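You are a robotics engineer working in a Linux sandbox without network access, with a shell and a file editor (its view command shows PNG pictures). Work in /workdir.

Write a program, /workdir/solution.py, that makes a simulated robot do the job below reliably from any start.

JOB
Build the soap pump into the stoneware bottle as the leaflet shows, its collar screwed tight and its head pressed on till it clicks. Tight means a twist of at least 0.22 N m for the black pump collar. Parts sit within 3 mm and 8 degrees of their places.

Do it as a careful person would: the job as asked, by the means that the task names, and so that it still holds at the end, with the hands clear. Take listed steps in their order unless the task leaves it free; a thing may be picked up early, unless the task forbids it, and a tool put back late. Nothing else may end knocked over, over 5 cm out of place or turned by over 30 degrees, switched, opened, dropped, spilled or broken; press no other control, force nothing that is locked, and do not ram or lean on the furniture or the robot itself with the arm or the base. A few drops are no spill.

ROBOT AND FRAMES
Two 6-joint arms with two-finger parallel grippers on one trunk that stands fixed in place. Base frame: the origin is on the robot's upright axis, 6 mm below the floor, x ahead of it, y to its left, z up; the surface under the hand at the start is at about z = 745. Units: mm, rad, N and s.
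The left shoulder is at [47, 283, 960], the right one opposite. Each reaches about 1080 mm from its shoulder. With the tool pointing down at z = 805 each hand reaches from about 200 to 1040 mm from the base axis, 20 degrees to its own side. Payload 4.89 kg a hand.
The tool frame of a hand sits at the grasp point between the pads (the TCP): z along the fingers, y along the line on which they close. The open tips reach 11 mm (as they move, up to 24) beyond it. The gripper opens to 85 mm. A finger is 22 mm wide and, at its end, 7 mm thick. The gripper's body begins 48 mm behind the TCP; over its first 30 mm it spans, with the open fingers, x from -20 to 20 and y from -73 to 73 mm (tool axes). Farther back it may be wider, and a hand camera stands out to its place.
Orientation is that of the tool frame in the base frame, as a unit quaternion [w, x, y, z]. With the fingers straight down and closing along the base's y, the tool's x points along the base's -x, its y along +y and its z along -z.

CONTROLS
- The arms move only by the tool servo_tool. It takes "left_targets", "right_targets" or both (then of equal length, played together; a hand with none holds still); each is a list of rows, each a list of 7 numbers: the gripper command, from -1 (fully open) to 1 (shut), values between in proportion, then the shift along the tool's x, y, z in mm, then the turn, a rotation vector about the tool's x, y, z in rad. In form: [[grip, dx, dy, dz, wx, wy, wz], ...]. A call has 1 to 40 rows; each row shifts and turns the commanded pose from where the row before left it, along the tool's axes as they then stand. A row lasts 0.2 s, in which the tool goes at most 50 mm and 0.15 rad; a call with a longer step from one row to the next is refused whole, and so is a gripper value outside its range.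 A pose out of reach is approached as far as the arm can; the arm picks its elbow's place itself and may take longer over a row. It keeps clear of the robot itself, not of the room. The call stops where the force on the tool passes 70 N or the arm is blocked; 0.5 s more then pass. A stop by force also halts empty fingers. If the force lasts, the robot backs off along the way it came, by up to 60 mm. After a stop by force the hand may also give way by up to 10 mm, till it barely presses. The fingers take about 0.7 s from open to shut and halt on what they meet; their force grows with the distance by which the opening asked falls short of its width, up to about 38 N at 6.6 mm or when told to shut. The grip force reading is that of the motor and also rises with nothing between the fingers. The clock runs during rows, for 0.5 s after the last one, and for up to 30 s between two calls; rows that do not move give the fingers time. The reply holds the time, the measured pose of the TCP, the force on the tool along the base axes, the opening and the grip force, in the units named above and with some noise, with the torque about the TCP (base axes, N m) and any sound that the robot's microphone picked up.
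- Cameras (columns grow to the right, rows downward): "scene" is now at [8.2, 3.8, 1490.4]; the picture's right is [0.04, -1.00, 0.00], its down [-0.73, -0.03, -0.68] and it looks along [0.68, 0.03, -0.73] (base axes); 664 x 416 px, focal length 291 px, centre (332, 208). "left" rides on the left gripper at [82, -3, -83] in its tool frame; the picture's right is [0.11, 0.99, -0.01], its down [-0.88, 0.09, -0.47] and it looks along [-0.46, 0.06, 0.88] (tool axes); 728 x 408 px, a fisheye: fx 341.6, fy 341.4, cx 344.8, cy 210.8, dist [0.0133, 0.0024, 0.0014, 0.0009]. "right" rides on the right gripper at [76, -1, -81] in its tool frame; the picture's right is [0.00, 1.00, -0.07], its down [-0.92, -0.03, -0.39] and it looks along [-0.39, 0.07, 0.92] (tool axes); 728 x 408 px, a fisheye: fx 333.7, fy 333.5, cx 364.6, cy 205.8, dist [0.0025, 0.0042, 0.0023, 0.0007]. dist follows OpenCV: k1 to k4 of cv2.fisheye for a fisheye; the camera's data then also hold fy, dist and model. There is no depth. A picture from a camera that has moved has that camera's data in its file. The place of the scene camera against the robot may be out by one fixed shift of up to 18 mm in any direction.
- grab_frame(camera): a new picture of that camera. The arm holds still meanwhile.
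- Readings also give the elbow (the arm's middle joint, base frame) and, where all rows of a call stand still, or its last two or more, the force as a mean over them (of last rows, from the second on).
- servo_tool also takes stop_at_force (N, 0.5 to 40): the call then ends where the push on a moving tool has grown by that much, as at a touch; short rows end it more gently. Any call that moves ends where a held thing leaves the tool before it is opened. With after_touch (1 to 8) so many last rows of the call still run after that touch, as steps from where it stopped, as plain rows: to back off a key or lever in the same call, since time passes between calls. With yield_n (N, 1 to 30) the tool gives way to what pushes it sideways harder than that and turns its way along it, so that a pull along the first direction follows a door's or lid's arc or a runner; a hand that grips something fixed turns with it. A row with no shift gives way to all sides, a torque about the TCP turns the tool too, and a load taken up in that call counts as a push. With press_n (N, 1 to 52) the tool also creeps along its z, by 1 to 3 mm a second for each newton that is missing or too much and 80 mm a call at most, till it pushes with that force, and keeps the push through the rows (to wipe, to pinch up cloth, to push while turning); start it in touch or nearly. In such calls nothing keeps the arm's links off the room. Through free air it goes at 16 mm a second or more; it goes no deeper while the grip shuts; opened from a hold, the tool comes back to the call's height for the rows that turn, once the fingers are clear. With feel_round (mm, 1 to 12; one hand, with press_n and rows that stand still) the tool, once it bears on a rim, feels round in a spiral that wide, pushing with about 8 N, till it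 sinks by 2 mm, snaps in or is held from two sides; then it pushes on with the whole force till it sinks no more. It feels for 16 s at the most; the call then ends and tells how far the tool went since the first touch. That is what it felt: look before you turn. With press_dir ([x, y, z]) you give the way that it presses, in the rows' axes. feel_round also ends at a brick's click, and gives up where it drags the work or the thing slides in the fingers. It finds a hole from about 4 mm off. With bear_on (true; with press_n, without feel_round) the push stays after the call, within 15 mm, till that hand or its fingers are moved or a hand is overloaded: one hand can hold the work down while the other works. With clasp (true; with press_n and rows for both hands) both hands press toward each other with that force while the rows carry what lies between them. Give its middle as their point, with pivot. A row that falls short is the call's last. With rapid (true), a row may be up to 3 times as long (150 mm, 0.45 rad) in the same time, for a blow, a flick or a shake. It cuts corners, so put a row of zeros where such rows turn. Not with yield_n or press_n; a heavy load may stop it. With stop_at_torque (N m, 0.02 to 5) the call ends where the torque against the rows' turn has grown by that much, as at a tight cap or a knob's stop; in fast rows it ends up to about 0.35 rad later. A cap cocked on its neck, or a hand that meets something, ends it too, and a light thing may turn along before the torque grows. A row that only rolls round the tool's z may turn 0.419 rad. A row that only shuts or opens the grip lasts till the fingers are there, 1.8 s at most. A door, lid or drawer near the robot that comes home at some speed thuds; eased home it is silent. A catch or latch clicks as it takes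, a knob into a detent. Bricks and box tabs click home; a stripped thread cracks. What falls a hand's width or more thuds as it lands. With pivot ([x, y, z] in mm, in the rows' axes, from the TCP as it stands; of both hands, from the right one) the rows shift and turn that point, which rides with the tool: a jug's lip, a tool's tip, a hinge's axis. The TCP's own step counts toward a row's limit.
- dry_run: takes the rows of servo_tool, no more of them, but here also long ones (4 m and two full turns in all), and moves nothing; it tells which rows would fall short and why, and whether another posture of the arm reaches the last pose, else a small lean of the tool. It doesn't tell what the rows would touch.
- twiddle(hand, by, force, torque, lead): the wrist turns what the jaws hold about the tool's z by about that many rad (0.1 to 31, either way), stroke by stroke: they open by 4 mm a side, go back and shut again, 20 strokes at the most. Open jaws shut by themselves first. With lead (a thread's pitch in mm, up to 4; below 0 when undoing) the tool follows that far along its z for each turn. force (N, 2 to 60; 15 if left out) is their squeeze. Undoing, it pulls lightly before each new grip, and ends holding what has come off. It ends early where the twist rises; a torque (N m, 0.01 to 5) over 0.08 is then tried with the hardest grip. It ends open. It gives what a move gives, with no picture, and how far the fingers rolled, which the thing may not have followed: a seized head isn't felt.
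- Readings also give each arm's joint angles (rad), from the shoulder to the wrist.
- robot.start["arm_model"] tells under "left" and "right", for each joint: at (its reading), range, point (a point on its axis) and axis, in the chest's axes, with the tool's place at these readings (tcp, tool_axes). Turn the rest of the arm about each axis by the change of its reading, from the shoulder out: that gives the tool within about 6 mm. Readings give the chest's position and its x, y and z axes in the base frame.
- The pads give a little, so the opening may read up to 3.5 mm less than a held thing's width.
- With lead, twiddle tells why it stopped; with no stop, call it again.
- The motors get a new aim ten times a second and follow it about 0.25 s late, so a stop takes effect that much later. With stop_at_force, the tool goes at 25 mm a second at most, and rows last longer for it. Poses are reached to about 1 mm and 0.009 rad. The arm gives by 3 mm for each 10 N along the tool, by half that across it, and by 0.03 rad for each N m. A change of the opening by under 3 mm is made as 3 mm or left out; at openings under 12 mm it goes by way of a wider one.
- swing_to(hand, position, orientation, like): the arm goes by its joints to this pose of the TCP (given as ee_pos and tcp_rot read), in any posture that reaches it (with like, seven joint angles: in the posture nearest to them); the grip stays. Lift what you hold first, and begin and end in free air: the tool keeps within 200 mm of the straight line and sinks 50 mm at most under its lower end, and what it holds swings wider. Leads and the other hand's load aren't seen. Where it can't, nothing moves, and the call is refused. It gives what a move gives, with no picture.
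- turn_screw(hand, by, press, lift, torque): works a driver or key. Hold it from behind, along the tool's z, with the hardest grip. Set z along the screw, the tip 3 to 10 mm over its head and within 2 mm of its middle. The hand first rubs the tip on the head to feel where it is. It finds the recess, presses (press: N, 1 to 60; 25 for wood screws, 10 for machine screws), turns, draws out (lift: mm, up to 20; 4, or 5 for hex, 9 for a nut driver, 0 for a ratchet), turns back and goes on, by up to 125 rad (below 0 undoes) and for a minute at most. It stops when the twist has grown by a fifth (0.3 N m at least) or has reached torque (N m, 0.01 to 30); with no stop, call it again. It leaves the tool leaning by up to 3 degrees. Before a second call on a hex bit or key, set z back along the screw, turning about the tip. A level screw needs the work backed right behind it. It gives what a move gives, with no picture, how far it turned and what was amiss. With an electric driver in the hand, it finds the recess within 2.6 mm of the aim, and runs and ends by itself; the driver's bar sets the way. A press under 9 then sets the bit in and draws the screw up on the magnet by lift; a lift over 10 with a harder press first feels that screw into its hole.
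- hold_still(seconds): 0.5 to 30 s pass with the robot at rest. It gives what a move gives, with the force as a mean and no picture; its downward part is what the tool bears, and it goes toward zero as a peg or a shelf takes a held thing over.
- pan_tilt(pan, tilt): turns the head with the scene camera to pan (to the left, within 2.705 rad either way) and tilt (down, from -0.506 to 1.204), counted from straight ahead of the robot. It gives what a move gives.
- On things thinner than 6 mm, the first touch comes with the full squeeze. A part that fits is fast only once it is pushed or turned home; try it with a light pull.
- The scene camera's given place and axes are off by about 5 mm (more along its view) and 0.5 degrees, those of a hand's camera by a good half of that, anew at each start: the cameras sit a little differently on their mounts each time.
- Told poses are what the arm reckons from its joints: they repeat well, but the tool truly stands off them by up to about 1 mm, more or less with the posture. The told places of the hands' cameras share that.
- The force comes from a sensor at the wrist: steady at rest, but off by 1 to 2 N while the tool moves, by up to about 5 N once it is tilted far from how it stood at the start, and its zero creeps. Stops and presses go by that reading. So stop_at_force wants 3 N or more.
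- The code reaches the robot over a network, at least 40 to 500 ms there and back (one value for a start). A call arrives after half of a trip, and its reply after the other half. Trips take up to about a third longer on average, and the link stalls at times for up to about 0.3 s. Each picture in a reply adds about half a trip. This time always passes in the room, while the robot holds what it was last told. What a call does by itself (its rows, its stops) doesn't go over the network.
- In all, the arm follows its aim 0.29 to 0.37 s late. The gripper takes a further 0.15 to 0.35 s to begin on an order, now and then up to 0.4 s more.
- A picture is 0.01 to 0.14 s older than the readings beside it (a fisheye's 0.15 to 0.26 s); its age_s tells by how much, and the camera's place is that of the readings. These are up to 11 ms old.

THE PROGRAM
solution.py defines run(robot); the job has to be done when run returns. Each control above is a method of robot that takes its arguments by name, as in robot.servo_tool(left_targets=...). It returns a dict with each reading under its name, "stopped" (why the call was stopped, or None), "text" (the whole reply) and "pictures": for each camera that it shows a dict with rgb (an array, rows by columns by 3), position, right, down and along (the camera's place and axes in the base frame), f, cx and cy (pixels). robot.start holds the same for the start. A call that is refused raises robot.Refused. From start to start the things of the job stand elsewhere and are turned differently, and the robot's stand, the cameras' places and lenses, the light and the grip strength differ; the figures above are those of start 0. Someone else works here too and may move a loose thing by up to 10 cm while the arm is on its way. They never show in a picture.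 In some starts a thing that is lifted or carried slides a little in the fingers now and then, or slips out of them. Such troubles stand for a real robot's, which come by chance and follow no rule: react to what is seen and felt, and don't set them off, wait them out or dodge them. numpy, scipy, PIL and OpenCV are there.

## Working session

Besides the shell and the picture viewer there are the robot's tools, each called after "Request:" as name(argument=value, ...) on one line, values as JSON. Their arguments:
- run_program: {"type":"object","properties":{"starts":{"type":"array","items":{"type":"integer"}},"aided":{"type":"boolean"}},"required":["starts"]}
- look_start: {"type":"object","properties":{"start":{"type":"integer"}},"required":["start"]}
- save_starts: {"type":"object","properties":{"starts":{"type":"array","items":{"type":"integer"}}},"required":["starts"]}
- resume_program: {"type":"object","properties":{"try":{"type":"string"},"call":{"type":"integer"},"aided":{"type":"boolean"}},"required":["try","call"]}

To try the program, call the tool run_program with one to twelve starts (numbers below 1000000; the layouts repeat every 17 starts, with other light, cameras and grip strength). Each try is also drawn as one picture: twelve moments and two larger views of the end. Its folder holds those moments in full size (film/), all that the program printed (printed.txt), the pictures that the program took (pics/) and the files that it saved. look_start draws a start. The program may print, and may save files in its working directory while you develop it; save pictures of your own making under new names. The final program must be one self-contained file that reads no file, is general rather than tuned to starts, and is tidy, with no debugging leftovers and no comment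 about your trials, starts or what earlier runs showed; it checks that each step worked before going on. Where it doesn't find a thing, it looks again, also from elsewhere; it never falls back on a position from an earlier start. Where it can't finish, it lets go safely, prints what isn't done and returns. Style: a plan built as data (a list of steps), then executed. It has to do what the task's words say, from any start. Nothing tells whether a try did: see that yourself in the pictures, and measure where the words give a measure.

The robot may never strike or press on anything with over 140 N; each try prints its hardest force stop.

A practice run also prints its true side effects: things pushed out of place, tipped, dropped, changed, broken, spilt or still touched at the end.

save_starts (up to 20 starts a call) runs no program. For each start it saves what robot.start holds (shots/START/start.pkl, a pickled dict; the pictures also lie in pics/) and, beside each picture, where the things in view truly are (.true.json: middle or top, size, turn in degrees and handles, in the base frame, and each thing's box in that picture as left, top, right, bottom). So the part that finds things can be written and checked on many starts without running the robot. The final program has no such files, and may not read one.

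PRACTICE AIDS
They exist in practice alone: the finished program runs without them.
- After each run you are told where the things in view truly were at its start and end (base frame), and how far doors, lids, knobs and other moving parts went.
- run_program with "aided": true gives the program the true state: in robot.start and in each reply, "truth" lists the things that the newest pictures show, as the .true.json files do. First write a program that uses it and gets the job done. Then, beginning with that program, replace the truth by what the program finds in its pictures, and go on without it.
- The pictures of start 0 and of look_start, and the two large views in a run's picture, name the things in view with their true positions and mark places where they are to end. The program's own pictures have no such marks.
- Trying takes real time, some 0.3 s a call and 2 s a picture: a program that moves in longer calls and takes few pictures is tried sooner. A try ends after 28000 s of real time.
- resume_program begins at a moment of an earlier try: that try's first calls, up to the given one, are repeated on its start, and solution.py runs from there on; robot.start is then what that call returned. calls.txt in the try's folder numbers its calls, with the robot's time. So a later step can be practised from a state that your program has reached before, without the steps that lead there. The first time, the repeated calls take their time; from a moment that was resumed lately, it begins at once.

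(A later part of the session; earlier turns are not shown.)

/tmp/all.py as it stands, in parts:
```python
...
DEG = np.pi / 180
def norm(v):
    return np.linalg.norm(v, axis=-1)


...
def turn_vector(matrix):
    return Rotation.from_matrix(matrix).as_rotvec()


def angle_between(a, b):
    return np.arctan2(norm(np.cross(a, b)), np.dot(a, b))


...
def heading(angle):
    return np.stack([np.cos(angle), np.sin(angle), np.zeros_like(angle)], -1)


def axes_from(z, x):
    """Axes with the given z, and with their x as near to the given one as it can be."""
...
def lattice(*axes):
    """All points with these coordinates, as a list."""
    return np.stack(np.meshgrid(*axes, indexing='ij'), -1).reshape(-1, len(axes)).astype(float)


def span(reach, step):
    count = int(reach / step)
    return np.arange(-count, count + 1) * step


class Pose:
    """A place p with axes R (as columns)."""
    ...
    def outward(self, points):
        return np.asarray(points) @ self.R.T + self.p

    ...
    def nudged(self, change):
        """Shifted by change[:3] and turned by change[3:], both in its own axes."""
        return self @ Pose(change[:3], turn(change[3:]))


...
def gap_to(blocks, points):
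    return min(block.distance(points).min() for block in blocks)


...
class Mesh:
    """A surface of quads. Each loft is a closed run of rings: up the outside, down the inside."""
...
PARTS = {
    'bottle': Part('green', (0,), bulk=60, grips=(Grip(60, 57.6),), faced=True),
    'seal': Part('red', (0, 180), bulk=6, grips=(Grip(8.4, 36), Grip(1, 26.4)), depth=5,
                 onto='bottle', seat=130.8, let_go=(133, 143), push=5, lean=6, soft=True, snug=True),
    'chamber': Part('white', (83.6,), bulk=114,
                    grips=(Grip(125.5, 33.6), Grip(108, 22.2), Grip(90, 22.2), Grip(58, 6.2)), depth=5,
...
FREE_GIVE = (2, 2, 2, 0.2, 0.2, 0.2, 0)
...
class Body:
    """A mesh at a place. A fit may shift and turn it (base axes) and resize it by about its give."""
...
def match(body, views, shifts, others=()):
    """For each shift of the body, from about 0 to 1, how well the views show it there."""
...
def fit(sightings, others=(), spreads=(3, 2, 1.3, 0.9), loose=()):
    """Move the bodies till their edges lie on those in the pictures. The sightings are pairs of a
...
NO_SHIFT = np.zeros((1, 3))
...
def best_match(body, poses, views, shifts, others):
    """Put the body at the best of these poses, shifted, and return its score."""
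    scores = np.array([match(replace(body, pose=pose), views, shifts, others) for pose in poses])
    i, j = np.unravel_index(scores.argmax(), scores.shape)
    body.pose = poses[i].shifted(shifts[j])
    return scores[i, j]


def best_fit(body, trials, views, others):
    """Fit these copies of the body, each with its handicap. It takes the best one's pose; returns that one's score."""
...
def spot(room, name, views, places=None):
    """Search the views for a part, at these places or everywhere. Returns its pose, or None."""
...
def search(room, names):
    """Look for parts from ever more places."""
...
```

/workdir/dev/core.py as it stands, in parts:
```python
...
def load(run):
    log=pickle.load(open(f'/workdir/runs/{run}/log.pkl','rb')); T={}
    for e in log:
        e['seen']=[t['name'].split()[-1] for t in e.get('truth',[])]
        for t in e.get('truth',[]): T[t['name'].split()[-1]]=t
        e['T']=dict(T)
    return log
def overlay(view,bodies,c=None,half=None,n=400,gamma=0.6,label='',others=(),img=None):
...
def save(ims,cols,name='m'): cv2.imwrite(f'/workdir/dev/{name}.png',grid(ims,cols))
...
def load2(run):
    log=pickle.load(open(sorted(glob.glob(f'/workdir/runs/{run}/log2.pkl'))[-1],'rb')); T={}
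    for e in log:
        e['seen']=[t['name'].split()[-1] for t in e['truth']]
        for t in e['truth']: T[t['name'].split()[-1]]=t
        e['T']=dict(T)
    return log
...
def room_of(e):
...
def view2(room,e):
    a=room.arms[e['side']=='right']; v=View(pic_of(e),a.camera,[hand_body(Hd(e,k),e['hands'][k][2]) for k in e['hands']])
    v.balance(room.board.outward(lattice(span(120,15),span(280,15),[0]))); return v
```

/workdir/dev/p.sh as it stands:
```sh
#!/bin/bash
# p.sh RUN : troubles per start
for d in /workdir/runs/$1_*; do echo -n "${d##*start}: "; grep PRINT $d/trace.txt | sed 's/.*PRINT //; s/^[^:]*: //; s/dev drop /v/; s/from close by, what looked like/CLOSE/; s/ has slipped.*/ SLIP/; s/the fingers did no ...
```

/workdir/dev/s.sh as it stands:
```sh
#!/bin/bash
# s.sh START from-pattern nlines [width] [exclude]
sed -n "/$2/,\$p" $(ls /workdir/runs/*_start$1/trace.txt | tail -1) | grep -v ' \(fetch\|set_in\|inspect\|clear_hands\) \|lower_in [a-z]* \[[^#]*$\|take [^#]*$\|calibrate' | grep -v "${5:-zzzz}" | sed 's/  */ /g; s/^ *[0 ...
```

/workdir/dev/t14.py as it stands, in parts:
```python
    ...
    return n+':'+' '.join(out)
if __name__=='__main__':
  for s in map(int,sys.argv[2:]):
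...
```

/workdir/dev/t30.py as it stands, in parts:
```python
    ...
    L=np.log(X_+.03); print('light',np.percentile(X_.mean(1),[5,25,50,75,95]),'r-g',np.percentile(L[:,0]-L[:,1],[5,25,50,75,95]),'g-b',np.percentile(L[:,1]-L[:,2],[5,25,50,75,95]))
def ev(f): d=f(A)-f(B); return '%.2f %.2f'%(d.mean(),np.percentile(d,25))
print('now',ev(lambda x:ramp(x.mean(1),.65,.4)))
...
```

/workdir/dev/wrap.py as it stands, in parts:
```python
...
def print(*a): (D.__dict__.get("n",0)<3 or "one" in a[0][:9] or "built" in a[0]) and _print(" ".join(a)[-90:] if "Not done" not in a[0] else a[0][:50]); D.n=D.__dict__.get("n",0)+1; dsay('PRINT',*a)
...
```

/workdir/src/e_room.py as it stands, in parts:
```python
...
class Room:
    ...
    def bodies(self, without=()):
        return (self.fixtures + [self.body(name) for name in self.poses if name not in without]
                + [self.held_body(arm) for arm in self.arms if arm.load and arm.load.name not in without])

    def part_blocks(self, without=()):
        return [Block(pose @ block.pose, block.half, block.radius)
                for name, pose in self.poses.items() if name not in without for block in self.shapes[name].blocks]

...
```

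```bash
cd /workdir && dev/p.sh 043; dev/s.sh 208 "install head" 90 150 | grep -v "track_bottle"; cat dev/v.py
```

```text
200: The pump is built.|
201: The pump is built.|
202: 2 piston SLIP|The pump is built.|
203: chamber SLIP|The pump is built.|
204: chamber SLIP|piston SLIP|The pump is built.|
205: The pump is built.|
206: The pump is built.|
207: seal does not sit in fingers as it should|collar SLIP|head SLIP|The pump is built.|
208: head SLIP|5 head is not found|set head on, its nozzle over label; press head o|
209: The pump is built.|
210: head SLIP|The pump is built.|
211: seal touched something short of its opening|The pump is built.|
install head
track head #75 -> True m0.62 
take right head w28 lean 0 pad [0.0 0.0 -4.] #75 -> None m0.62 opening 28.5
STOP 14 (right hand): the held thing left the tool [('right', array([527.6, -189.6, 839.2]))]
SOUND heard: thud
!! the head has slipped out of the fingers
install head
find_again head
try_at head [489.4 -109.7 751.4] 0 #79 -> (0.54 P[492.5 -109.7 746.0 ] tilt 10.3 az 86) m0.59 
try_at head [489.4 -109.7 751.4] 67 #79 -> (0.31 P[478.1 -108.6 758.7] tilt 67.0 az 94) m0.35 
try_at head [489.4 -109.7 751.4] -67 #79 -> (0.50 P[494.0 -109.7 745.9] tilt 14.6 az 86) m0.59 
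try_at head [489.4 -109.7 751.4] 180 #79 -> (0.36 P[490.8 -110.0 774.1] tilt 0.0 az 88) m0.43 
try_at head [643.7 -76.3 759.9] 0 #79 -> (0.21 P[633.1 -83.1 753.3] tilt 24.0 az -8) m0.26 
try_at head [643.7 -76.3 759.9] 67 #79 -> (0.07 P[633.5 -77.5 767.2] tilt 67.0 az 97) m0.10 
try_at head [643.7 -76.3 759.9] -67 #79 -> (0.07 P[634.0 -77.1 767.2] tilt 67.0 az -86) m0.11 
try_at head [643.7 -76.3 759.9] 180 #79 -> (0.07 P[647.9 -77.0 782.3] tilt 6.0 az -22) m0.16 
try_at head [575.5 -8.3 759.9] 0 #79 -> (0.07 P[565.2 -3.0 759.9] tilt 0.0 az 73) m0.10 
try_at head [575.5 -8.3 759.9] 67 #79 -> (0.04 P[560.2 -16.4 767.2] tilt 67.0 az 112) m0.03 
try_at head [575.5 -8.3 759.9] -67 #79 -> (0.10 P[600.3 5.6 767.2] tilt 67.0 az 179) m0.18 
try_at head [575.5 -8.3 759.9] 180 #79 -> (0.07 P[569.4 -2.1 782.6] tilt 0.0 az 8) m0.13 
try_at head [619.1 198.7 759.9] 0 #79 -> (0.12 P[616.8 189.4 759.9] tilt 0.0 az 56) m0.15 
try_at head [619.1 198.7 759.9] 67 #79 -> (0.12 P[618.1 228.9 765.2] tilt 66.9 az 24) m0.21 
try_at head [619.1 198.7 759.9] -67 #79 -> (0.11 P[643.8 209.1 767.2] tilt 67.0 az 93) m0.14 
try_at head [619.1 198.7 759.9] 180 #79 -> (0.07 P[630.4 215.0 782.6] tilt 0.0 az 36) m0.15 
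spot head #79 -> None m0.15 
try_at head [489.4 -109.7 751.4] 0 #87 -> (0.47 P[495.0 -107.2 743.5] tilt 18.6 az 88) m0.52 
try_at head [489.4 -109.7 751.4] 67 #87 -> (0.33 P[501.6 -106.3 758.7] tilt 67.0 az -80) m0.41 
try_at head [489.4 -109.7 751.4] -67 #87 -> (0.40 P[499.5 -109.4 748.3] tilt 38.2 az 86) m0.49 
try_at head [489.4 -109.7 751.4] 180 #87 -> (0.46 P[482.4 -108.7 776.4] tilt 23.7 az 87) m0.55 
spot head #87 -> P[482.4 -108.7 776.4] tilt 23.7 az 87 m0.55 
try_at head [488.9 -108.7 751.4] 0 #91 -> (0.43 P[493.1 -110.1 744.5] tilt 13.0 az 83) m0.48 
try_at head [488.9 -108.7 751.4] 67 #91 -> (0.34 P[501.2 -104.9 751.5] tilt 51.1 az -79) m0.43 
try_at head [488.9 -108.7 751.4] -67 #91 -> (0.41 P[501.1 -108.7 749.9] tilt 45.9 az 88) m0.50 
try_at head [488.9 -108.7 751.4] 180 #91 -> (0.34 P[482.9 -109.8 776.4] tilt 23.7 az -84) m0.43 
spot head ([488.9 -108.7 751.4]) #91 -> P[482.9 -109.8 776.4] tilt 23.7 az -84 m0.43 
track head #92 -> True m0.34 
take left head w16 lean 115 pad [4.0 0.0 -3.] #92 -> None m0.34 opening 16.8
put_down left
STOP 20 (left hand): force 
find_again head
try_at head [531.9 249.5 759.9] 0 #96 -> (0.29 P[522.7 249.9 757.4] tilt 16.2 az -6) m0.34 
try_at head [531.9 249.5 759.9] 67 #96 -> (0.52 P[527.3 263.6 771.8] tilt 87.2 az 2) m0.61 
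try_at head [531.9 249.5 759.9] -67 #96 -> (0.25 P[522.7 240.1 763.6] tilt 44.8 az -7) m0.34 
try_at head [531.9 249.5 759.9] 180 #96 -> (0.19 P[530.3 247.6 782.6] tilt 0.0 az 0) m0.26 
spot head #96 -> P[527.3 263.6 771.8] tilt 87.2 az 2 m0.26 
try_at head [528.2 247.6 759.9] 0 #100 -> (0.25 P[524.1 246.5 760.1] tilt 19.9 az 2) m0.30 
try_at head [528.2 247.6 759.9] 67 #100 -> (0.25 P[531.3 262.5 767.2] tilt 67.0 az -14) m0.31 
try_at head [528.2 247.6 759.9] -67 #100 -> (0.17 P[530.9 262.6 767.2] tilt 67.0 az 167) m0.22 
try_at head [528.2 247.6 759.9] 180 #100 -> (0.14 P[530.5 247.8 782.6] tilt 0.0 az 1) m0.23 
spot head ([528.2 247.6 759.9]) #100 -> None m0.23 
try_at head [531.9 249.5 759.9] 0 #100 -> (0.29 P[522.7 249.9 757.4] tilt 16.2 az -6) m0.34 
try_at head [531.9 249.5 759.9] 67 #100 -> (0.52 P[527.3 263.6 771.8] tilt 87.2 az 2) m0.61 
try_at head [531.9 249.5 759.9] -67 #100 -> (0.25 P[522.7 240.1 763.6] tilt 44.8 az -7) m0.34 
try_at head [531.9 249.5 759.9] 180 #100 -> (0.19 P[530.3 247.6 782.6] tilt 0.0 az 0) m0.26 
spot head #100 -> P[527.3 263.6 771.8] tilt 87.2 az 2 m0.26 
try_at head [528.2 247.6 759.9] 0 #104 -> (0.24 P[524.5 248.2 759.2] tilt 14.0 az 3) m0.29 
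try_at head [528.2 247.6 759.9] 67 #104 -> (0.25 P[531.4 262.3 767.2] tilt 67.0 az -14) m0.29 
try_at head [528.2 247.6 759.9] -67 #104 -> (0.18 P[531.4 262.4 767.2] tilt 67.0 az 165) m0.22 
try_at head [528.2 247.6 759.9] 180 #104 -> (0.14 P[530.7 247.6 782.6] tilt 0.0 az 1) m0.20 
spot head ([528.2 247.6 759.9]) #104 -> None m0.20 
try_at head [527.9 249.3 759.9] 0 #112 -> (0.29 P[523.8 247.2 758.3] tilt 21.9 az -7) m0.34 
try_at head [527.9 249.3 759.9] 67 #112 -> (0.48 P[527.4 263.3 771.8] tilt 87.1 az 2) m0.57 
try_at head [527.9 249.3 759.9] -67 #112 -> (0.26 P[531.6 261.2 767.2] tilt 67.0 az 161) m0.32 
try_at head [527.9 249.3 759.9] 180 #112 -> (0.29 P[530.8 247.2 782.6] tilt 0.0 az 1) m0.36 
try_at head [643.7 -76.3 759.9] 0 #112 -> (0.13 P[640.8 -79.0 759.9] tilt 0.0 az 115) m0.11 
try_at head [643.7 -76.3 759.9] 67 #112 -> (0.10 P[646.1 -84.7 767.2] tilt 67.0 az -178) m0.07 
try_at head [643.7 -76.3 759.9] -67 #112 -> (0.09 P[645.1 -85.0 767.2] tilt 67.0 az -4) m0.13 
try_at head [643.7 -76.3 759.9] 180 #112 -> (0.11 P[645.1 -80.8 782.6] tilt 0.0 az -83) m0.19 
try_at head [583.7 -11.8 759.9] 0 #112 -> (0.14 P[574.1 -3.9 759.9] tilt 0.0 az 111) m0.14 
try_at head [583.7 -11.8 759.9] 67 #112 -> (0.06 P[569.8 -12.6 767.2] tilt 67.0 az 38) m0.10 
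try_at head [583.7 -11.8 759.9] -67 #112 -> (0.05 P[566.0 -29.2 767.2] tilt 67.0 az 2) m0.11 
try_at head [583.7 -11.8 759.9] 180 #112 -> (0.08 P[608.9 -5.7 782.6] tilt 0.0 az -174) m0.14 
spot head #112 -> None m0.14 
try_at head [527.9 249.3 759.9] 0 #118 -> (0.45 P[524.9 259.0 763.0 ] tilt 53.5 az 3) m0.50 
try_at head [527.9 249.3 759.9] 67 #118 -> (0.45 P[528.0 265.0 770.] tilt 82.4 az -1) m0.54 
try_at head [527.9 249.3 759.9] -67 #118 -> (0.30 P[529.9 226.7 771.7] tilt 86.3 az 6) m0.39 
try_at head [527.9 249.3 759.9] 180 #118 -> (0.31 P[528.9 252.0 782.6] tilt 0.0 az -8) m0.38 
try_at head [643.7 -76.3 759.9] 0 #118 -> (0.16 P[635.5 -84.0 751.1] tilt 25.2 az -5) m0.21 
try_at head [643.7 -76.3 759.9] 67 #118 -> (0.06 P[636.9 -79.3 767.2] tilt 67.0 az 115) m0.12 
try_at head [643.7 -76.3 759.9] -67 #118 -> (0.07 P[637.2 -80.7 767.2] tilt 67.0 az -52) m0.10 
try_at head [643.7 -76.3 759.9] 180 #118 -> (0.13 P[646.4 -75.5 782.6] tilt 0.0 az -12) m0.20 
try_at head [575.7 -12.3 759.9] 0 #118 -> (0.06 P[567.9 -9.2 759.9] tilt 0.0 az 28) m0.10 
try_at head [575.7 -12.3 759.9] 67 #118 -> (0.07 P[566.3 13.1 767.2] tilt 67.0 az 9) m0.13 
try_at head [575.7 -12.3 759.9] -67 #118 -> (0.05 P[587.0 -1.5 767.2] tilt 67.0 az 157) m0.10 
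try_at head [575.7 -12.3 759.9] 180 #118 -> (0.04 P[576.6 -13.1 782.6] tilt 0.0 az 92) m0.08 
spot head #118 -> None m0.08 
try_at head [531.9 249.5 759.9] 0 #128 -> (0.37 P[525.7 245.7 758.3] tilt 20.0 az 2) m0.42 
try_at head [531.9 249.5 759.9] 67 #128 -> (0.48 P[528.6 263.0 770.4] tilt 85.9 az 2) m0.57 
try_at head [531.9 249.5 759.9] -67 #128 -> (0.31 P[526.8 239.4 763.3] tilt 44.7 az 4) m0.40 
try_at head [531.9 249.5 759.9] 180 #128 -> (0.21 P[530.3 246.9 782.6] tilt 0.0 az 1) m0.25 
# v.py run:idx:name[:half][:t]  overlay of a part as the program had it at the next picture; t = tint image
from core import *
ims=[]
for arg in sys.argv[1:]:
    run,i,n,*r=arg.split(':'); log=load2('*_start'+run if '_' not in run else run) ; i=int(i); e=log[i]; room=room_of(e if e['poses'] else log[9]); v=view2(room,e)
    a=[a for a in room.arms if a.load and a.load.name==n]
    b=room.held_body(a[0]) if a else room.body(n,room.poses.get(n) or true_pose(n,e['T'][n],room.shapes[n]))
    half=float(r[0]) if r and r[0] else b.mesh.radius*1.6
    ims.append(overlay(v,[b],None,half,380,.7,arg,others=room.bodies(without=[n]),img=v.tint(b.tint) if 't' in r else None))
save(ims,4)
```

View /workdir/runs/043_start208/film.png

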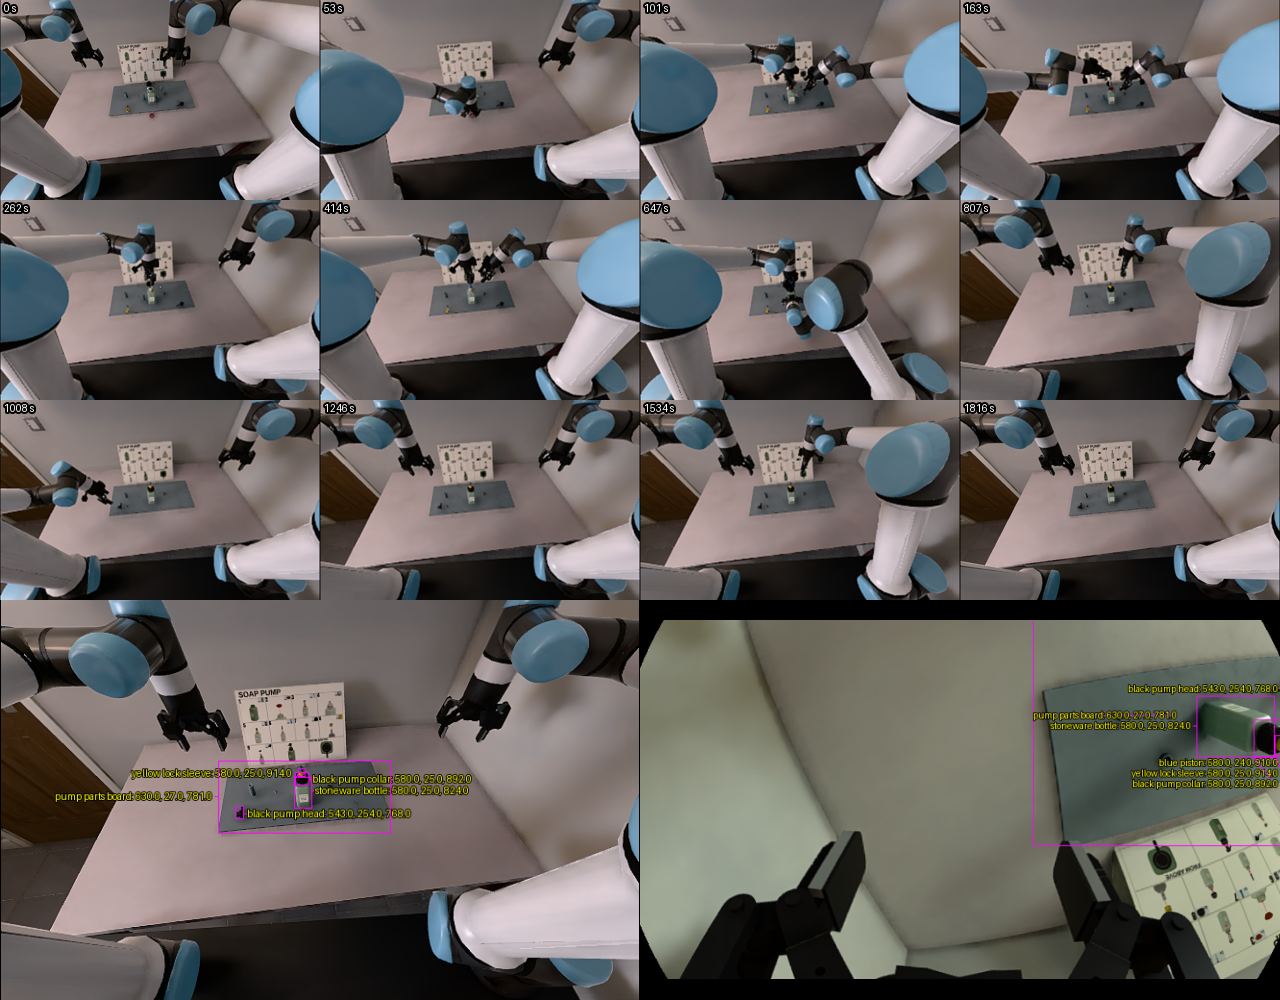

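```bash
cd /workdir/dev && tail -12 core.py && cat > t42.py <<'EOF'
from core import *
log=load2('043_start208'); ims=[]
for idx,c in (((88,89,90,91),[489,-100,765]),((97,98,99,100),[540,250,770])):
    for i in idx:
        e=log[i]; room=room_of(e); v=view2(room,e)
        ims.append(overlay(v,[],np.array(c,float),50,380,.6,str(i)))
save(ims,4)
EOF
python t42.py
```

```text
    rb=Rb(); rb.start=_start; room=Room(rb); p,R,k=e['board']; room.furnish(Body(None,Pose(p,R),size=k))
    room.poses={n:Pose(*v) for n,v in e['poses'].items()}; room.built=list(e['built'])
    for a in room.arms:
        a.pose=Pose(*e['hands'][a.side][:2]); a.opening=e['hands'][a.side][2]
        a.camera.told_mount,a.camera.mount=(Pose(*c) for c in e['cams'][a.side])
        if a.side in e['loads']:
            n,p,R=e['loads'][a.side][:3]; a.load=mk_hold(n,Pose(p,R),k)
    return room
def mk_hold(n,pose,k): g=PARTS[n].grips[0]; return Hold(n,pose,Z*g.height*k,g.width*k)
def view2(room,e):
    a=room.arms[e['side']=='right']; v=View(pic_of(e),a.camera,[hand_body(Hd(e,k),e['hands'][k][2]) for k in e['hands']])
    v.balance(room.board.outward(lattice(span(120,15),span(280,15),[0]))); return v
```

View /workdir/dev/m.png

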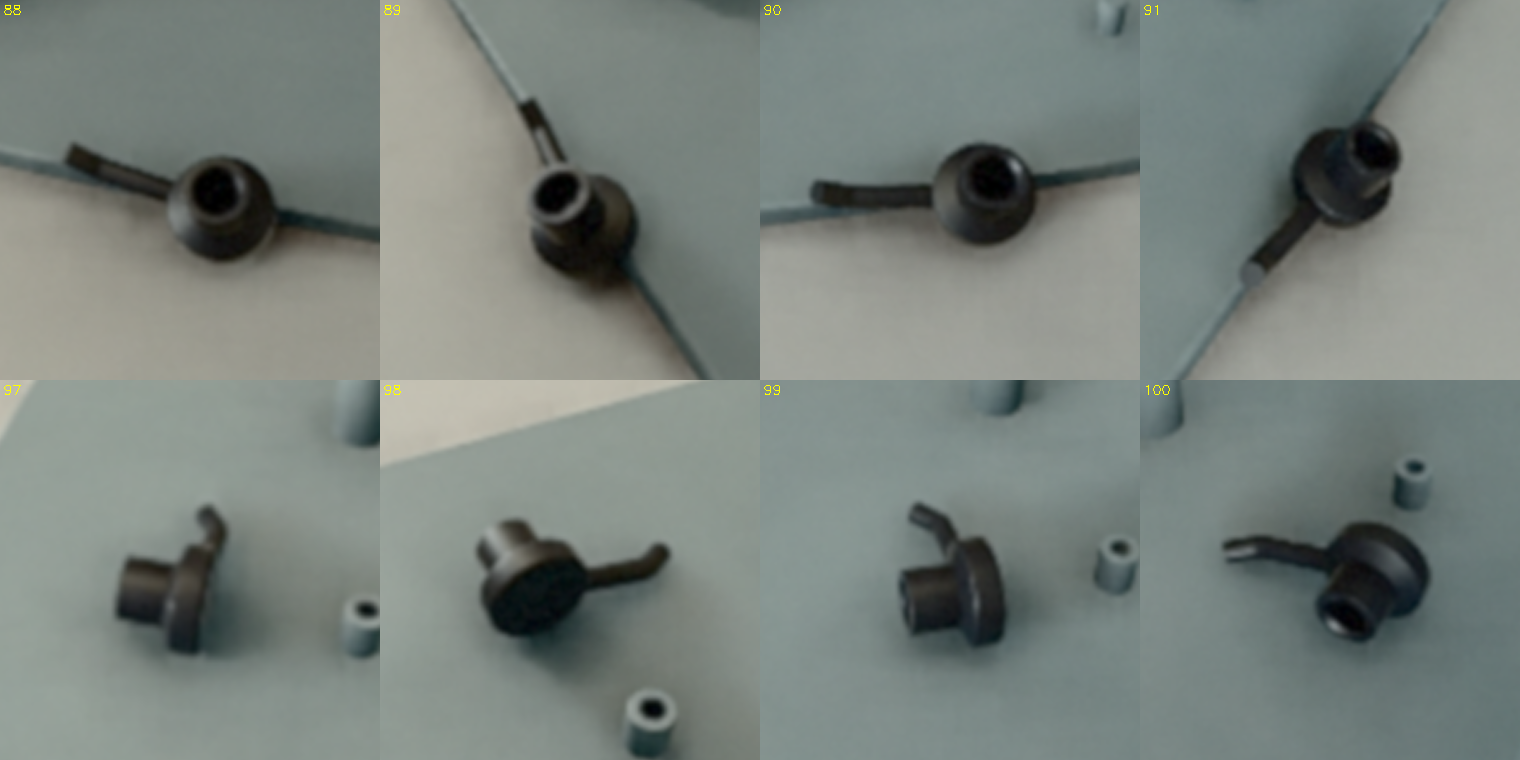

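```bash
cd /workdir/dev && nproc && cat > t43.py <<'EOF'
# dataset of close checks
from core import *
out=[]
for d in sorted(glob.glob('/workdir/runs/0[34]*_start*')):
    run=os.path.basename(d)
    if not os.path.exists(d+'/trace.txt'): continue
    L=[re.search(r'spot (\w+) \(\[([^\]]*)\]\) #(\d+) -> (\w+)',l) for l in open(d+'/trace.txt')]
    L=[m for m in L if m]
    if not L: continue
    log=load2(run); last=None
    for m in L:
        n,p,i=m[1],np.array(m[2].split(),float),int(m[3])
        if last is not None and last[0]==n and norm(last[1]-p)<6 and m[4]=='None' and last[2]=='None': continue
        last=n,p,m[4]
        es=[]
        for e in log[i-3:i+1]:
            if 'find_again' in e['tag'] and norm(np.array(e['pic']['position'])-p)<335: es.append(e)
        out.append(dict(run=run,n=n,p=p,i=i,ok=m[4]!='None',es=es))
pickle.dump(out,open('close.pkl','wb'))
import collections; print(len(out),collections.Counter((c['n'],c['ok']) for c in out))
EOF
python t43.py
```

```text
2
218 Counter({('head', True): 38, ('ball', True): 33, ('piston', True): 31, ('seal', True): 26, ('spring', True): 25, ('chamber', True): 23, ('collar', True): 15, ('sleeve', True): 12, ('ball', False): 7, ('spring', False): 7, ('head', False): 1})
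```

```bash
cd /workdir/dev && cat > t44.py <<'EOF'
from core import *
def sphere(count):
    ups=(np.arange(count)+0.5)*2/count-1
    return heading(np.arange(count)*2.39996)*np.sqrt(1-ups**2)[:,None]+Z*ups[:,None]
def try_leaning(room,name,place,views,others,N=160,K=4):
    part=PARTS[name]; bulk=Z*part.bulk*room.scale
    mesh=room.shapes[name].mesh
    core=Body(Mesh(mesh.lofts[0]),None,tint=part.tint)
    shifts=lattice(span(12,1.5),span(12,1.5),span(10,1.5))
    found=[]
    for way in sphere(N):
        axes=axes_from(way,X); pose=Pose(place+Z*13-axes@bulk,axes)
        if pose.outward(mesh.lofts[0])[...,2].min()<room.table_z-14: continue
        found.append((best_match(core,[pose],views,shifts,others),core.pose))
    found.sort(key=lambda f:-f[0]); kept=[]
    for s,pose in found:
        if len(kept)<K and all(angle_between(pose.z,k.z)>30*DEG for k in kept): kept.append(pose)
    res=[]
    for pose in kept:
        body=room.body(name,pose,FREE_GIVE)
        if part.faced:
            core=replace(core,pose=pose,give=FREE_GIVE); fit(product(views,[core]),others)
            best_match(body,[core.pose.nudged([0,0,0,0,0,a*DEG]) for a in range(0,360,6)],views,NO_SHIFT,others)
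        res.append((best_fit(body,[(body,0)],views,others),body.pose))
    return res
if __name__=='__main__':
  C=pickle.load(open('close.pkl','rb')); k=int(sys.argv[1])
  for j,c in enumerate(C):
    n=c['n']
    if PARTS[n].shiny or j%2!=k or len(c['es'])<2: continue
    room=room_of(c['es'][-1]); views=[view2(room_of(e),e) for e in c['es']]; others=room.bodies(without=[n])
    t0=time.time(); pose=spot(room,n,views,[c['p']]); t1=time.time()
    s0=match(room.body(n,pose),views,NO_SHIFT,others)[0] if pose else 0
    res=try_leaning(room,n,c['p'],views,others); solids=room.solids+room.part_blocks([n])
    res=[(s,p,gap_to(solids,p.outward(room.shapes[n].points))) for s,p in res]
    s1,p1,g=max(res,key=lambda r:r[0]-(r[2]<-3))
    d=(norm(turn_vector(pose.R.T@p1.R)) if PARTS[n].faced else angle_between(pose.z,p1.z))/DEG if pose else -1
    print(j,c['run'],n,len(views),'%.2f %.2f'%(s0,s1),'ang %.0f d %.1f gap %.1f'%(d,norm(pose.p-p1.p) if pose else 0,g),'up',p1.R[2],'t %.1f %.1f'%(t1-t0,time.time()-t1),'BETTER' if s1>s0+.05 else 'WORSE' if s1<s0-.05 else '',flush=True)
EOF
(timeout 560 python t44.py 0 > /tmp/o0 2>&1 & timeout 560 python t44.py 1 > /tmp/o1 2>&1; wait); cat /tmp/o0 /tmp/o1 | wc -l; cat /tmp/o0 /tmp/o1 | grep "BETTER\|WORSE\|Error\|line" | sort -n; echo; grep -h head /tmp/o0 /tmp/o1 | sed 's/.*up //; s/ t .*//' | sort | tr '\n' ' '
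```

```text
76
126 042_start137 sleeve 4 0.59 0.67 ang 177 d 15.5 gap 0.1 up [ 0.04 -0.01 -1.  ] t 0.8 2.3 BETTER
193 042_start154 sleeve 4 0.69 0.77 ang 177 d 16.5 gap 0.9 up [ 0.05 -0.01 -1.  ] t 0.7 2.3 BETTER
198 043_start200 sleeve 4 0.67 0.77 ang 178 d 14.8 gap -0.4 up [ 0.04  0.01 -1.  ] t 0.7 2.2 BETTER
211 043_start208 head 4 0.43 0.52 ang 171 d 0.9 gap -1.4 up [ 0.04  0.43 -0.9 ] t 2.5 5.6 BETTER
212 043_start208 head 4 0.00 0.61 ang -1 d 0.0 gap -1.3 up [-0.25  0.97  0.03] t 2.4 4.8 BETTER

[ 0.  0. -1.] [ 0.02 -0.02  1.  ] [ 0.04  0.43 -0.9 ] [-0.01 -0.01 -1.  ] [-0.02  0.   -1.  ] [-0.02  0.01 -1.  ] [-0.2   0.92  0.34] [-0.2  -0.9   0.38] [-0.2  -0.91  0.36] [-0.21  0.89  0.4 ] [-0.21  0.91  0.36] [-0.21 -0.91  0.37] [-0.22 -0.9   0.38] [-0.25  0.97  0.03] [-0.26 -0.01  0.97] [0.02 0.   1.  ] [0.02 0.01 1.  ] [0.03 0.   1.  ] 
```

```bash
cd /workdir/dev && grep -h sleeve /tmp/o0 /tmp/o1; tail -1 /tmp/o0 /tmp/o1 2>/dev/null; ../dev/s.sh 200 "install sleeve" 22 130; cat > t45.py <<'EOF'
from core import *
C=pickle.load(open('close.pkl','rb')); ims=[]
for j,c in enumerate(C):
    if c['n']=='sleeve': print(j,c['run'],[(t['tilt'],t['centre']) for t in c['es'][-1]['truth'] if 'sleeve' in t['name']])
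for j in (126,198):
    c=C[j]
    for e in c['es']:
        room=room_of(e); ims.append(overlay(view2(room,e),[],c['p']+Z*7,20,380,.8,str(j)))
save(ims,4)
import json,collections
print(collections.Counter(t['tilt'] for f in glob.glob('../shots/*/pics/*scene*.true.json') for t in json.load(open(f)) if 'sleeve' in t['name']))
EOF
python t45.py
```

```text
126 042_start137 sleeve 4 0.59 0.67 ang 177 d 15.5 gap 0.1 up [ 0.04 -0.01 -1.  ] t 0.8 2.3 BETTER
192 042_start154 sleeve 4 0.69 0.72 ang 2 d 1.9 gap 1.1 up [ 0.57 -0.82 -0.02] t 0.7 2.3 
198 043_start200 sleeve 4 0.67 0.77 ang 178 d 14.8 gap -0.4 up [ 0.04  0.01 -1.  ] t 0.7 2.2 BETTER
125 042_start137 sleeve 4 0.70 0.71 ang 1 d 1.0 gap 0.5 up [ 0.28  0.96 -0.02] t 0.7 2.3 
193 042_start154 sleeve 4 0.69 0.77 ang 177 d 16.5 gap 0.9 up [ 0.05 -0.01 -1.  ] t 0.7 2.3 BETTER
install sleeve
track sleeve #81 -> False m0.02 
find_again sleeve
try_at sleeve [500.7 -95.7 741.6] 0 #85 -> (0.63 P[499.6 -95.6 741.6] tilt 0.0 az -10) m0.63 
try_at sleeve [500.7 -95.7 741.6] 90 #85 -> (0.55 P[492.3 -95.6 751.2] tilt 90.0 az 88) m0.52 
spot sleeve #85 -> P[499.6 -95.6 741.6] tilt 0.0 az -10 m0.52 
try_at sleeve [499.6 -95.6 741.6] 0 #89 -> (0.67 P[499.6 -95.3 741.6] tilt 0.0 az -14) m0.67 
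try_at sleeve [499.6 -95.6 741.6] 90 #89 -> (0.47 P[490.6 -94.1 751.2] tilt 90.0 az 80) m0.53 
spot sleeve ([499.6 -95.6 741.6]) #89 -> P[499.6 -95.3 741.6] tilt 0.0 az -14 m0.53 
track sleeve #90 -> True m0.62 
take left sleeve w20 lean 0 pad [0.0 0.0 -5.] #90 -> None m0.62 opening 19.2
track_bottle () #92 -> True m0.51 [662.4 -129.3 749.5] -174.2 
track_load left #92 -> 0.59 m0.59 inhand [1.4 -0.1 30.5] rel [0.1 0.7] h 206.4 tilt 1.6 
track_bottle () #94 -> True m0.50 [662.3 -129.6 749.5] -174.4 
track_load left #94 -> 0.56 m0.56 inhand [1.1 -0.2 30.6] rel [0.7 -0.9] h 194.6 tilt 0.8 
lower_in left [0.0 0.0 0.] #94 -> True m0.56 rel [0.1 -0.4] h 156.4 tilt 0.1 [-0.1 0.6 4.7]
track_bottle #96 -> True m0.51 [662.4 -129.4 749.4] -174.6 
spot_on_bottle sleeve #96 -> P[662.5 -129.8 894.9] tilt 0.0 az -173 m0.55 rel [0.1 -0.4] h 155.8 tilt 0.0 
install head
track head #97 -> True m0.70 
take right head w28 lean 0 pad [0.0 0.0 -4.] #97 -> None m0.70 opening 28.0
track_bottle () #99 -> True m0.54 [662.6 -128.9 749.8] -175.3 Traceback (most recent call last):
  File "/workdir/dev/t45.py", line 4, in <module>
    if c['n']=='sleeve': print(j,c['run'],[(t['tilt'],t['centre']) for t in c['es'][-1]['truth'] if 'sleeve' in t['name']])
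                                                                            ~~~~~~~^^^^
IndexError: list index out of range
```

View /workdir/dev/m.png

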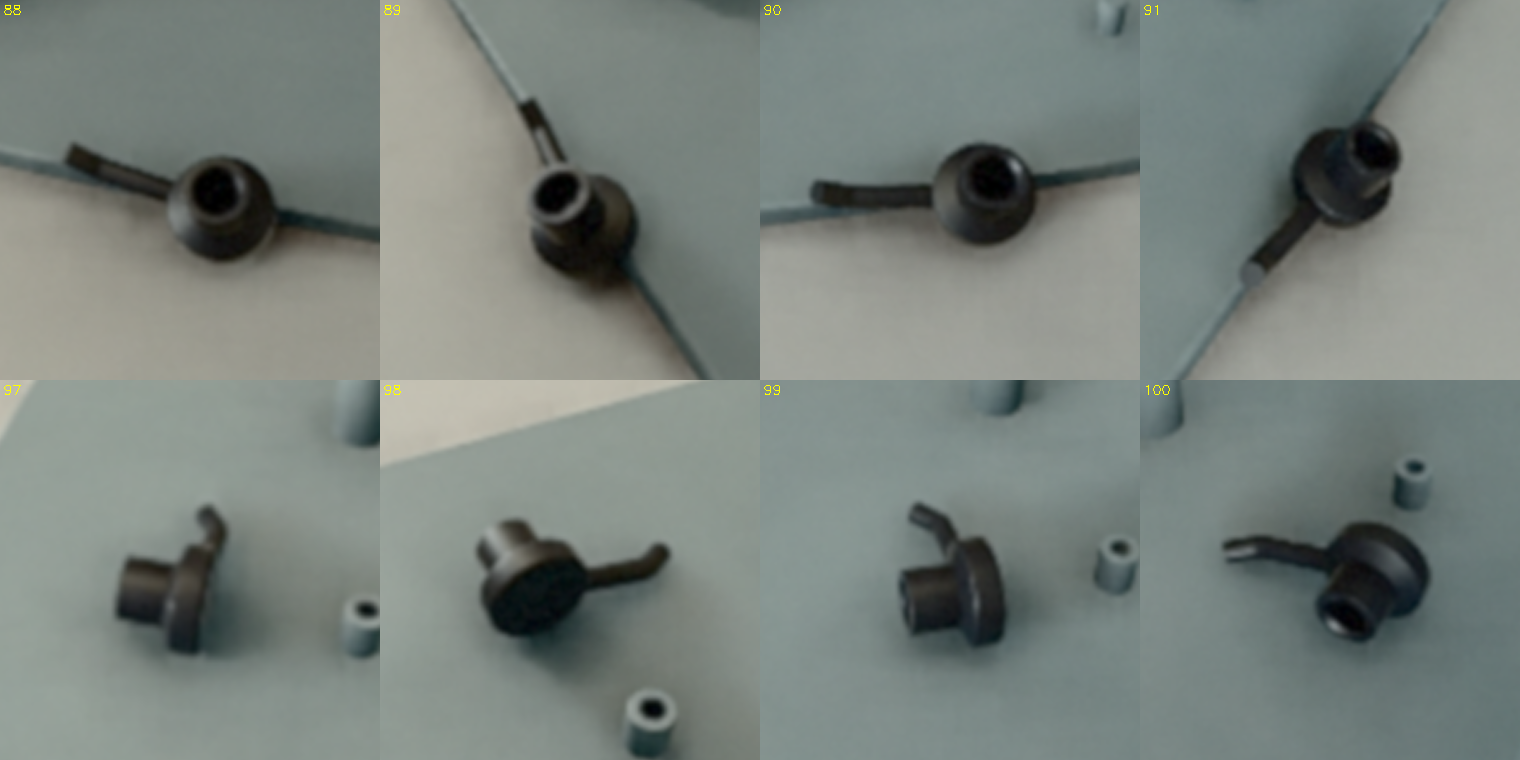

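```bash
cd /workdir/dev && sed -i "s/if 'find_again' in e\['tag'\] and norm/if e['tag']==log[i]['tag'] and norm/" t43.py && python t43.py && sed -i "s/if c\['n'\]=='sleeve':/if c['n']=='sleeve' and c['es']:/" t45.py && python t45.py
```

```text
218 Counter({('head', True): 38, ('ball', True): 33, ('piston', True): 31, ('seal', True): 26, ('spring', True): 25, ('chamber', True): 23, ('collar', True): 15, ('sleeve', True): 12, ('ball', False): 7, ('spring', False): 7, ('head', False): 1})
2 033_start126 [(0, [670.0, -324.0, 749.0])]
10 033_start130 [(0, [493.0, -41.0, 754.0])]
50 036_start139 [(0, [649.0, 41.0, 750.0])]
57 036_start140 [(90, [527.0, 188.0, 768.0])]
58 036_start140 [(90, [515.0, 255.0, 768.0])]
59 036_start140 [(180, [516.0, 257.0, 766.0])]
107 036_start149 [(0, [552.0, -154.0, 750.0])]
125 042_start137 [(90, [639.0, -101.0, 752.0])]
126 042_start137 [(0, [537.0, -23.0, 750.0])]
192 042_start154 [(90, [461.0, -82.0, 744.0])]
193 042_start154 [(180, [536.0, -22.0, 750.0])]
198 043_start200 []Traceback (most recent call last):
  File "/workdir/dev/t45.py", line 11, in <module>
    print(collections.Counter(t['tilt'] for f in glob.glob('../shots/*/pics/*scene*.true.json') for t in json.load(open(f)) if 'sleeve' in t['name']))
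          ~~~~~~~~~~~~~~~~~~~^^^^^^^^^^^^^^^^^^^^^^^^^^^^^^^^^^^^^^^^^^^^^^^^^^^^^^^^^^^^^^^^^^^^^^^^^^^^^^^^^^^^^^^^^^^^^^^^^^^^^^^^^^^^^^^^^^^^^^^^
    self.update(iterable, **kwds)
    ~~~~~~~~~~~^^^^^^^^^^^^^^^^^^
    _count_elements(self, iterable)
    ~~~~~~~~~~~~~~~^^^^^^^^^^^^^^^^
  File "/workdir/dev/t45.py", line 11, in <genexpr>
    print(collections.Counter(t['tilt'] for f in glob.glob('../shots/*/pics/*scene*.true.json') for t in json.load(open(f)) if 'sleeve' in t['name']))
                                                                                                                                           ~^^^^^^^^
TypeError: string indices must be integers, not 'str'
```

View /workdir/dev/m.png

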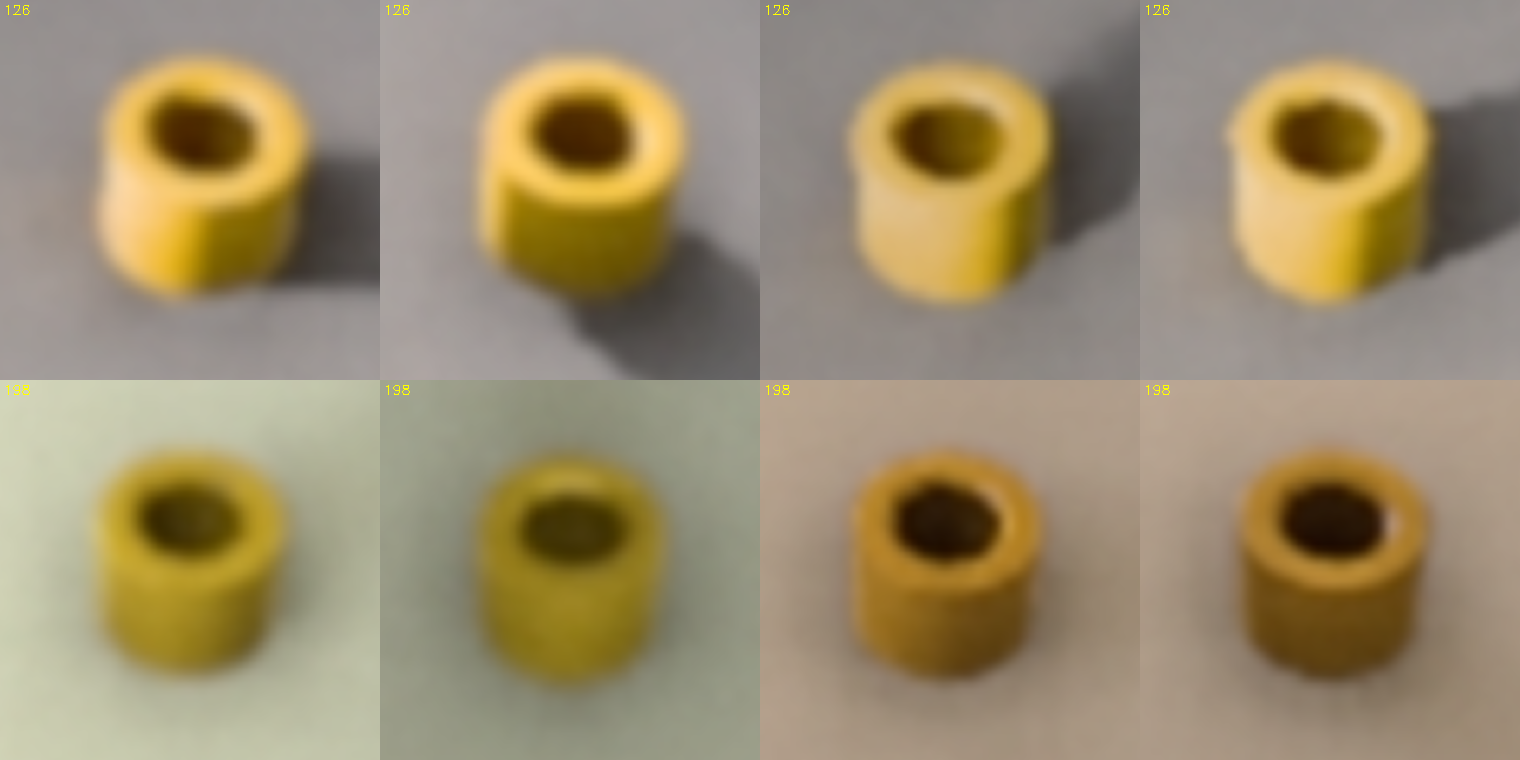

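```bash
cd /workdir/dev && sed -i 's/for j in (126,198)/for j in (59,193)/; /^import json/,$d; /sleeve.*print/d; /^for j,c in enum/d' t45.py && python t45.py; sed -i "s/if PARTS\[n\].shiny or j%2!=k or/if PARTS[n].shiny or j%2!=k or 'find_again' in c['es'][-1]['tag'] or/" t44.py; (timeout 560 python t44.py 0 > /tmp/o2 2>&1 & timeout 560 python t44.py 1 > /tmp/o3 2>&1; wait); cat /tmp/o2 /tmp/o3 | wc -l; cat /tmp/o2 /tmp/o3 | grep "BETTER\|WORSE\|Error\|line" | sort -n; echo; grep -h head /tmp/o2 /tmp/o3 | sed 's/.*up //; s/ t .*//' | sort | tr '\n' ' '; awk '$8>8' /tmp/o[0-3] | grep -v "BETTER\|WORSE"
```

```text
70
2 033_start126 sleeve 3 0.66 0.79 ang 177 d 16.4 gap 0.9 up [ 0.04  0.01 -1.  ] t 0.7 1.9 BETTER
10 033_start130 sleeve 4 0.69 0.77 ang 178 d 14.7 gap -0.5 up [ 0.04  0.   -1.  ] t 0.7 2.3 BETTER
50 036_start139 sleeve 4 0.69 0.78 ang 178 d 15.1 gap -0.8 up [ 0.04  0.01 -1.  ] t 0.8 2.7 BETTER
59 036_start140 sleeve 4 0.71 0.78 ang 177 d 14.4 gap -1.1 up [ 0.04  0.02 -1.  ] t 0.7 2.2 BETTER
107 036_start149 sleeve 4 0.64 0.73 ang 177 d 15.0 gap -0.2 up [ 0.05  0.02 -1.  ] t 0.8 2.4 BETTER

[ 0.    0.01 -1.  ] [-0.01  0.01 -1.  ] [-0.01  0.01 -1.  ] [-0.01  0.01 -1.  ] [-0.01  0.03 -1.  ] [-0.01 -0.01 -1.  ] [-0.01 -0.01 -1.  ] [-0.2   0.9   0.39] [-0.2  -0.89  0.41] [-0.2  -0.9   0.38] [-0.21  0.9   0.38] [-0.21  0.91  0.35] [-0.21  0.92  0.34] [-0.21 -0.9   0.38] [-0.21 -0.91  0.37] [-0.22  0.9   0.37] [-0.24 -0.89  0.39] [-0.25  0.97  0.01] [-0.26 -0.    0.96] [-0.26 -0.    0.97] [-0.29 -0.95  0.06] 
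```

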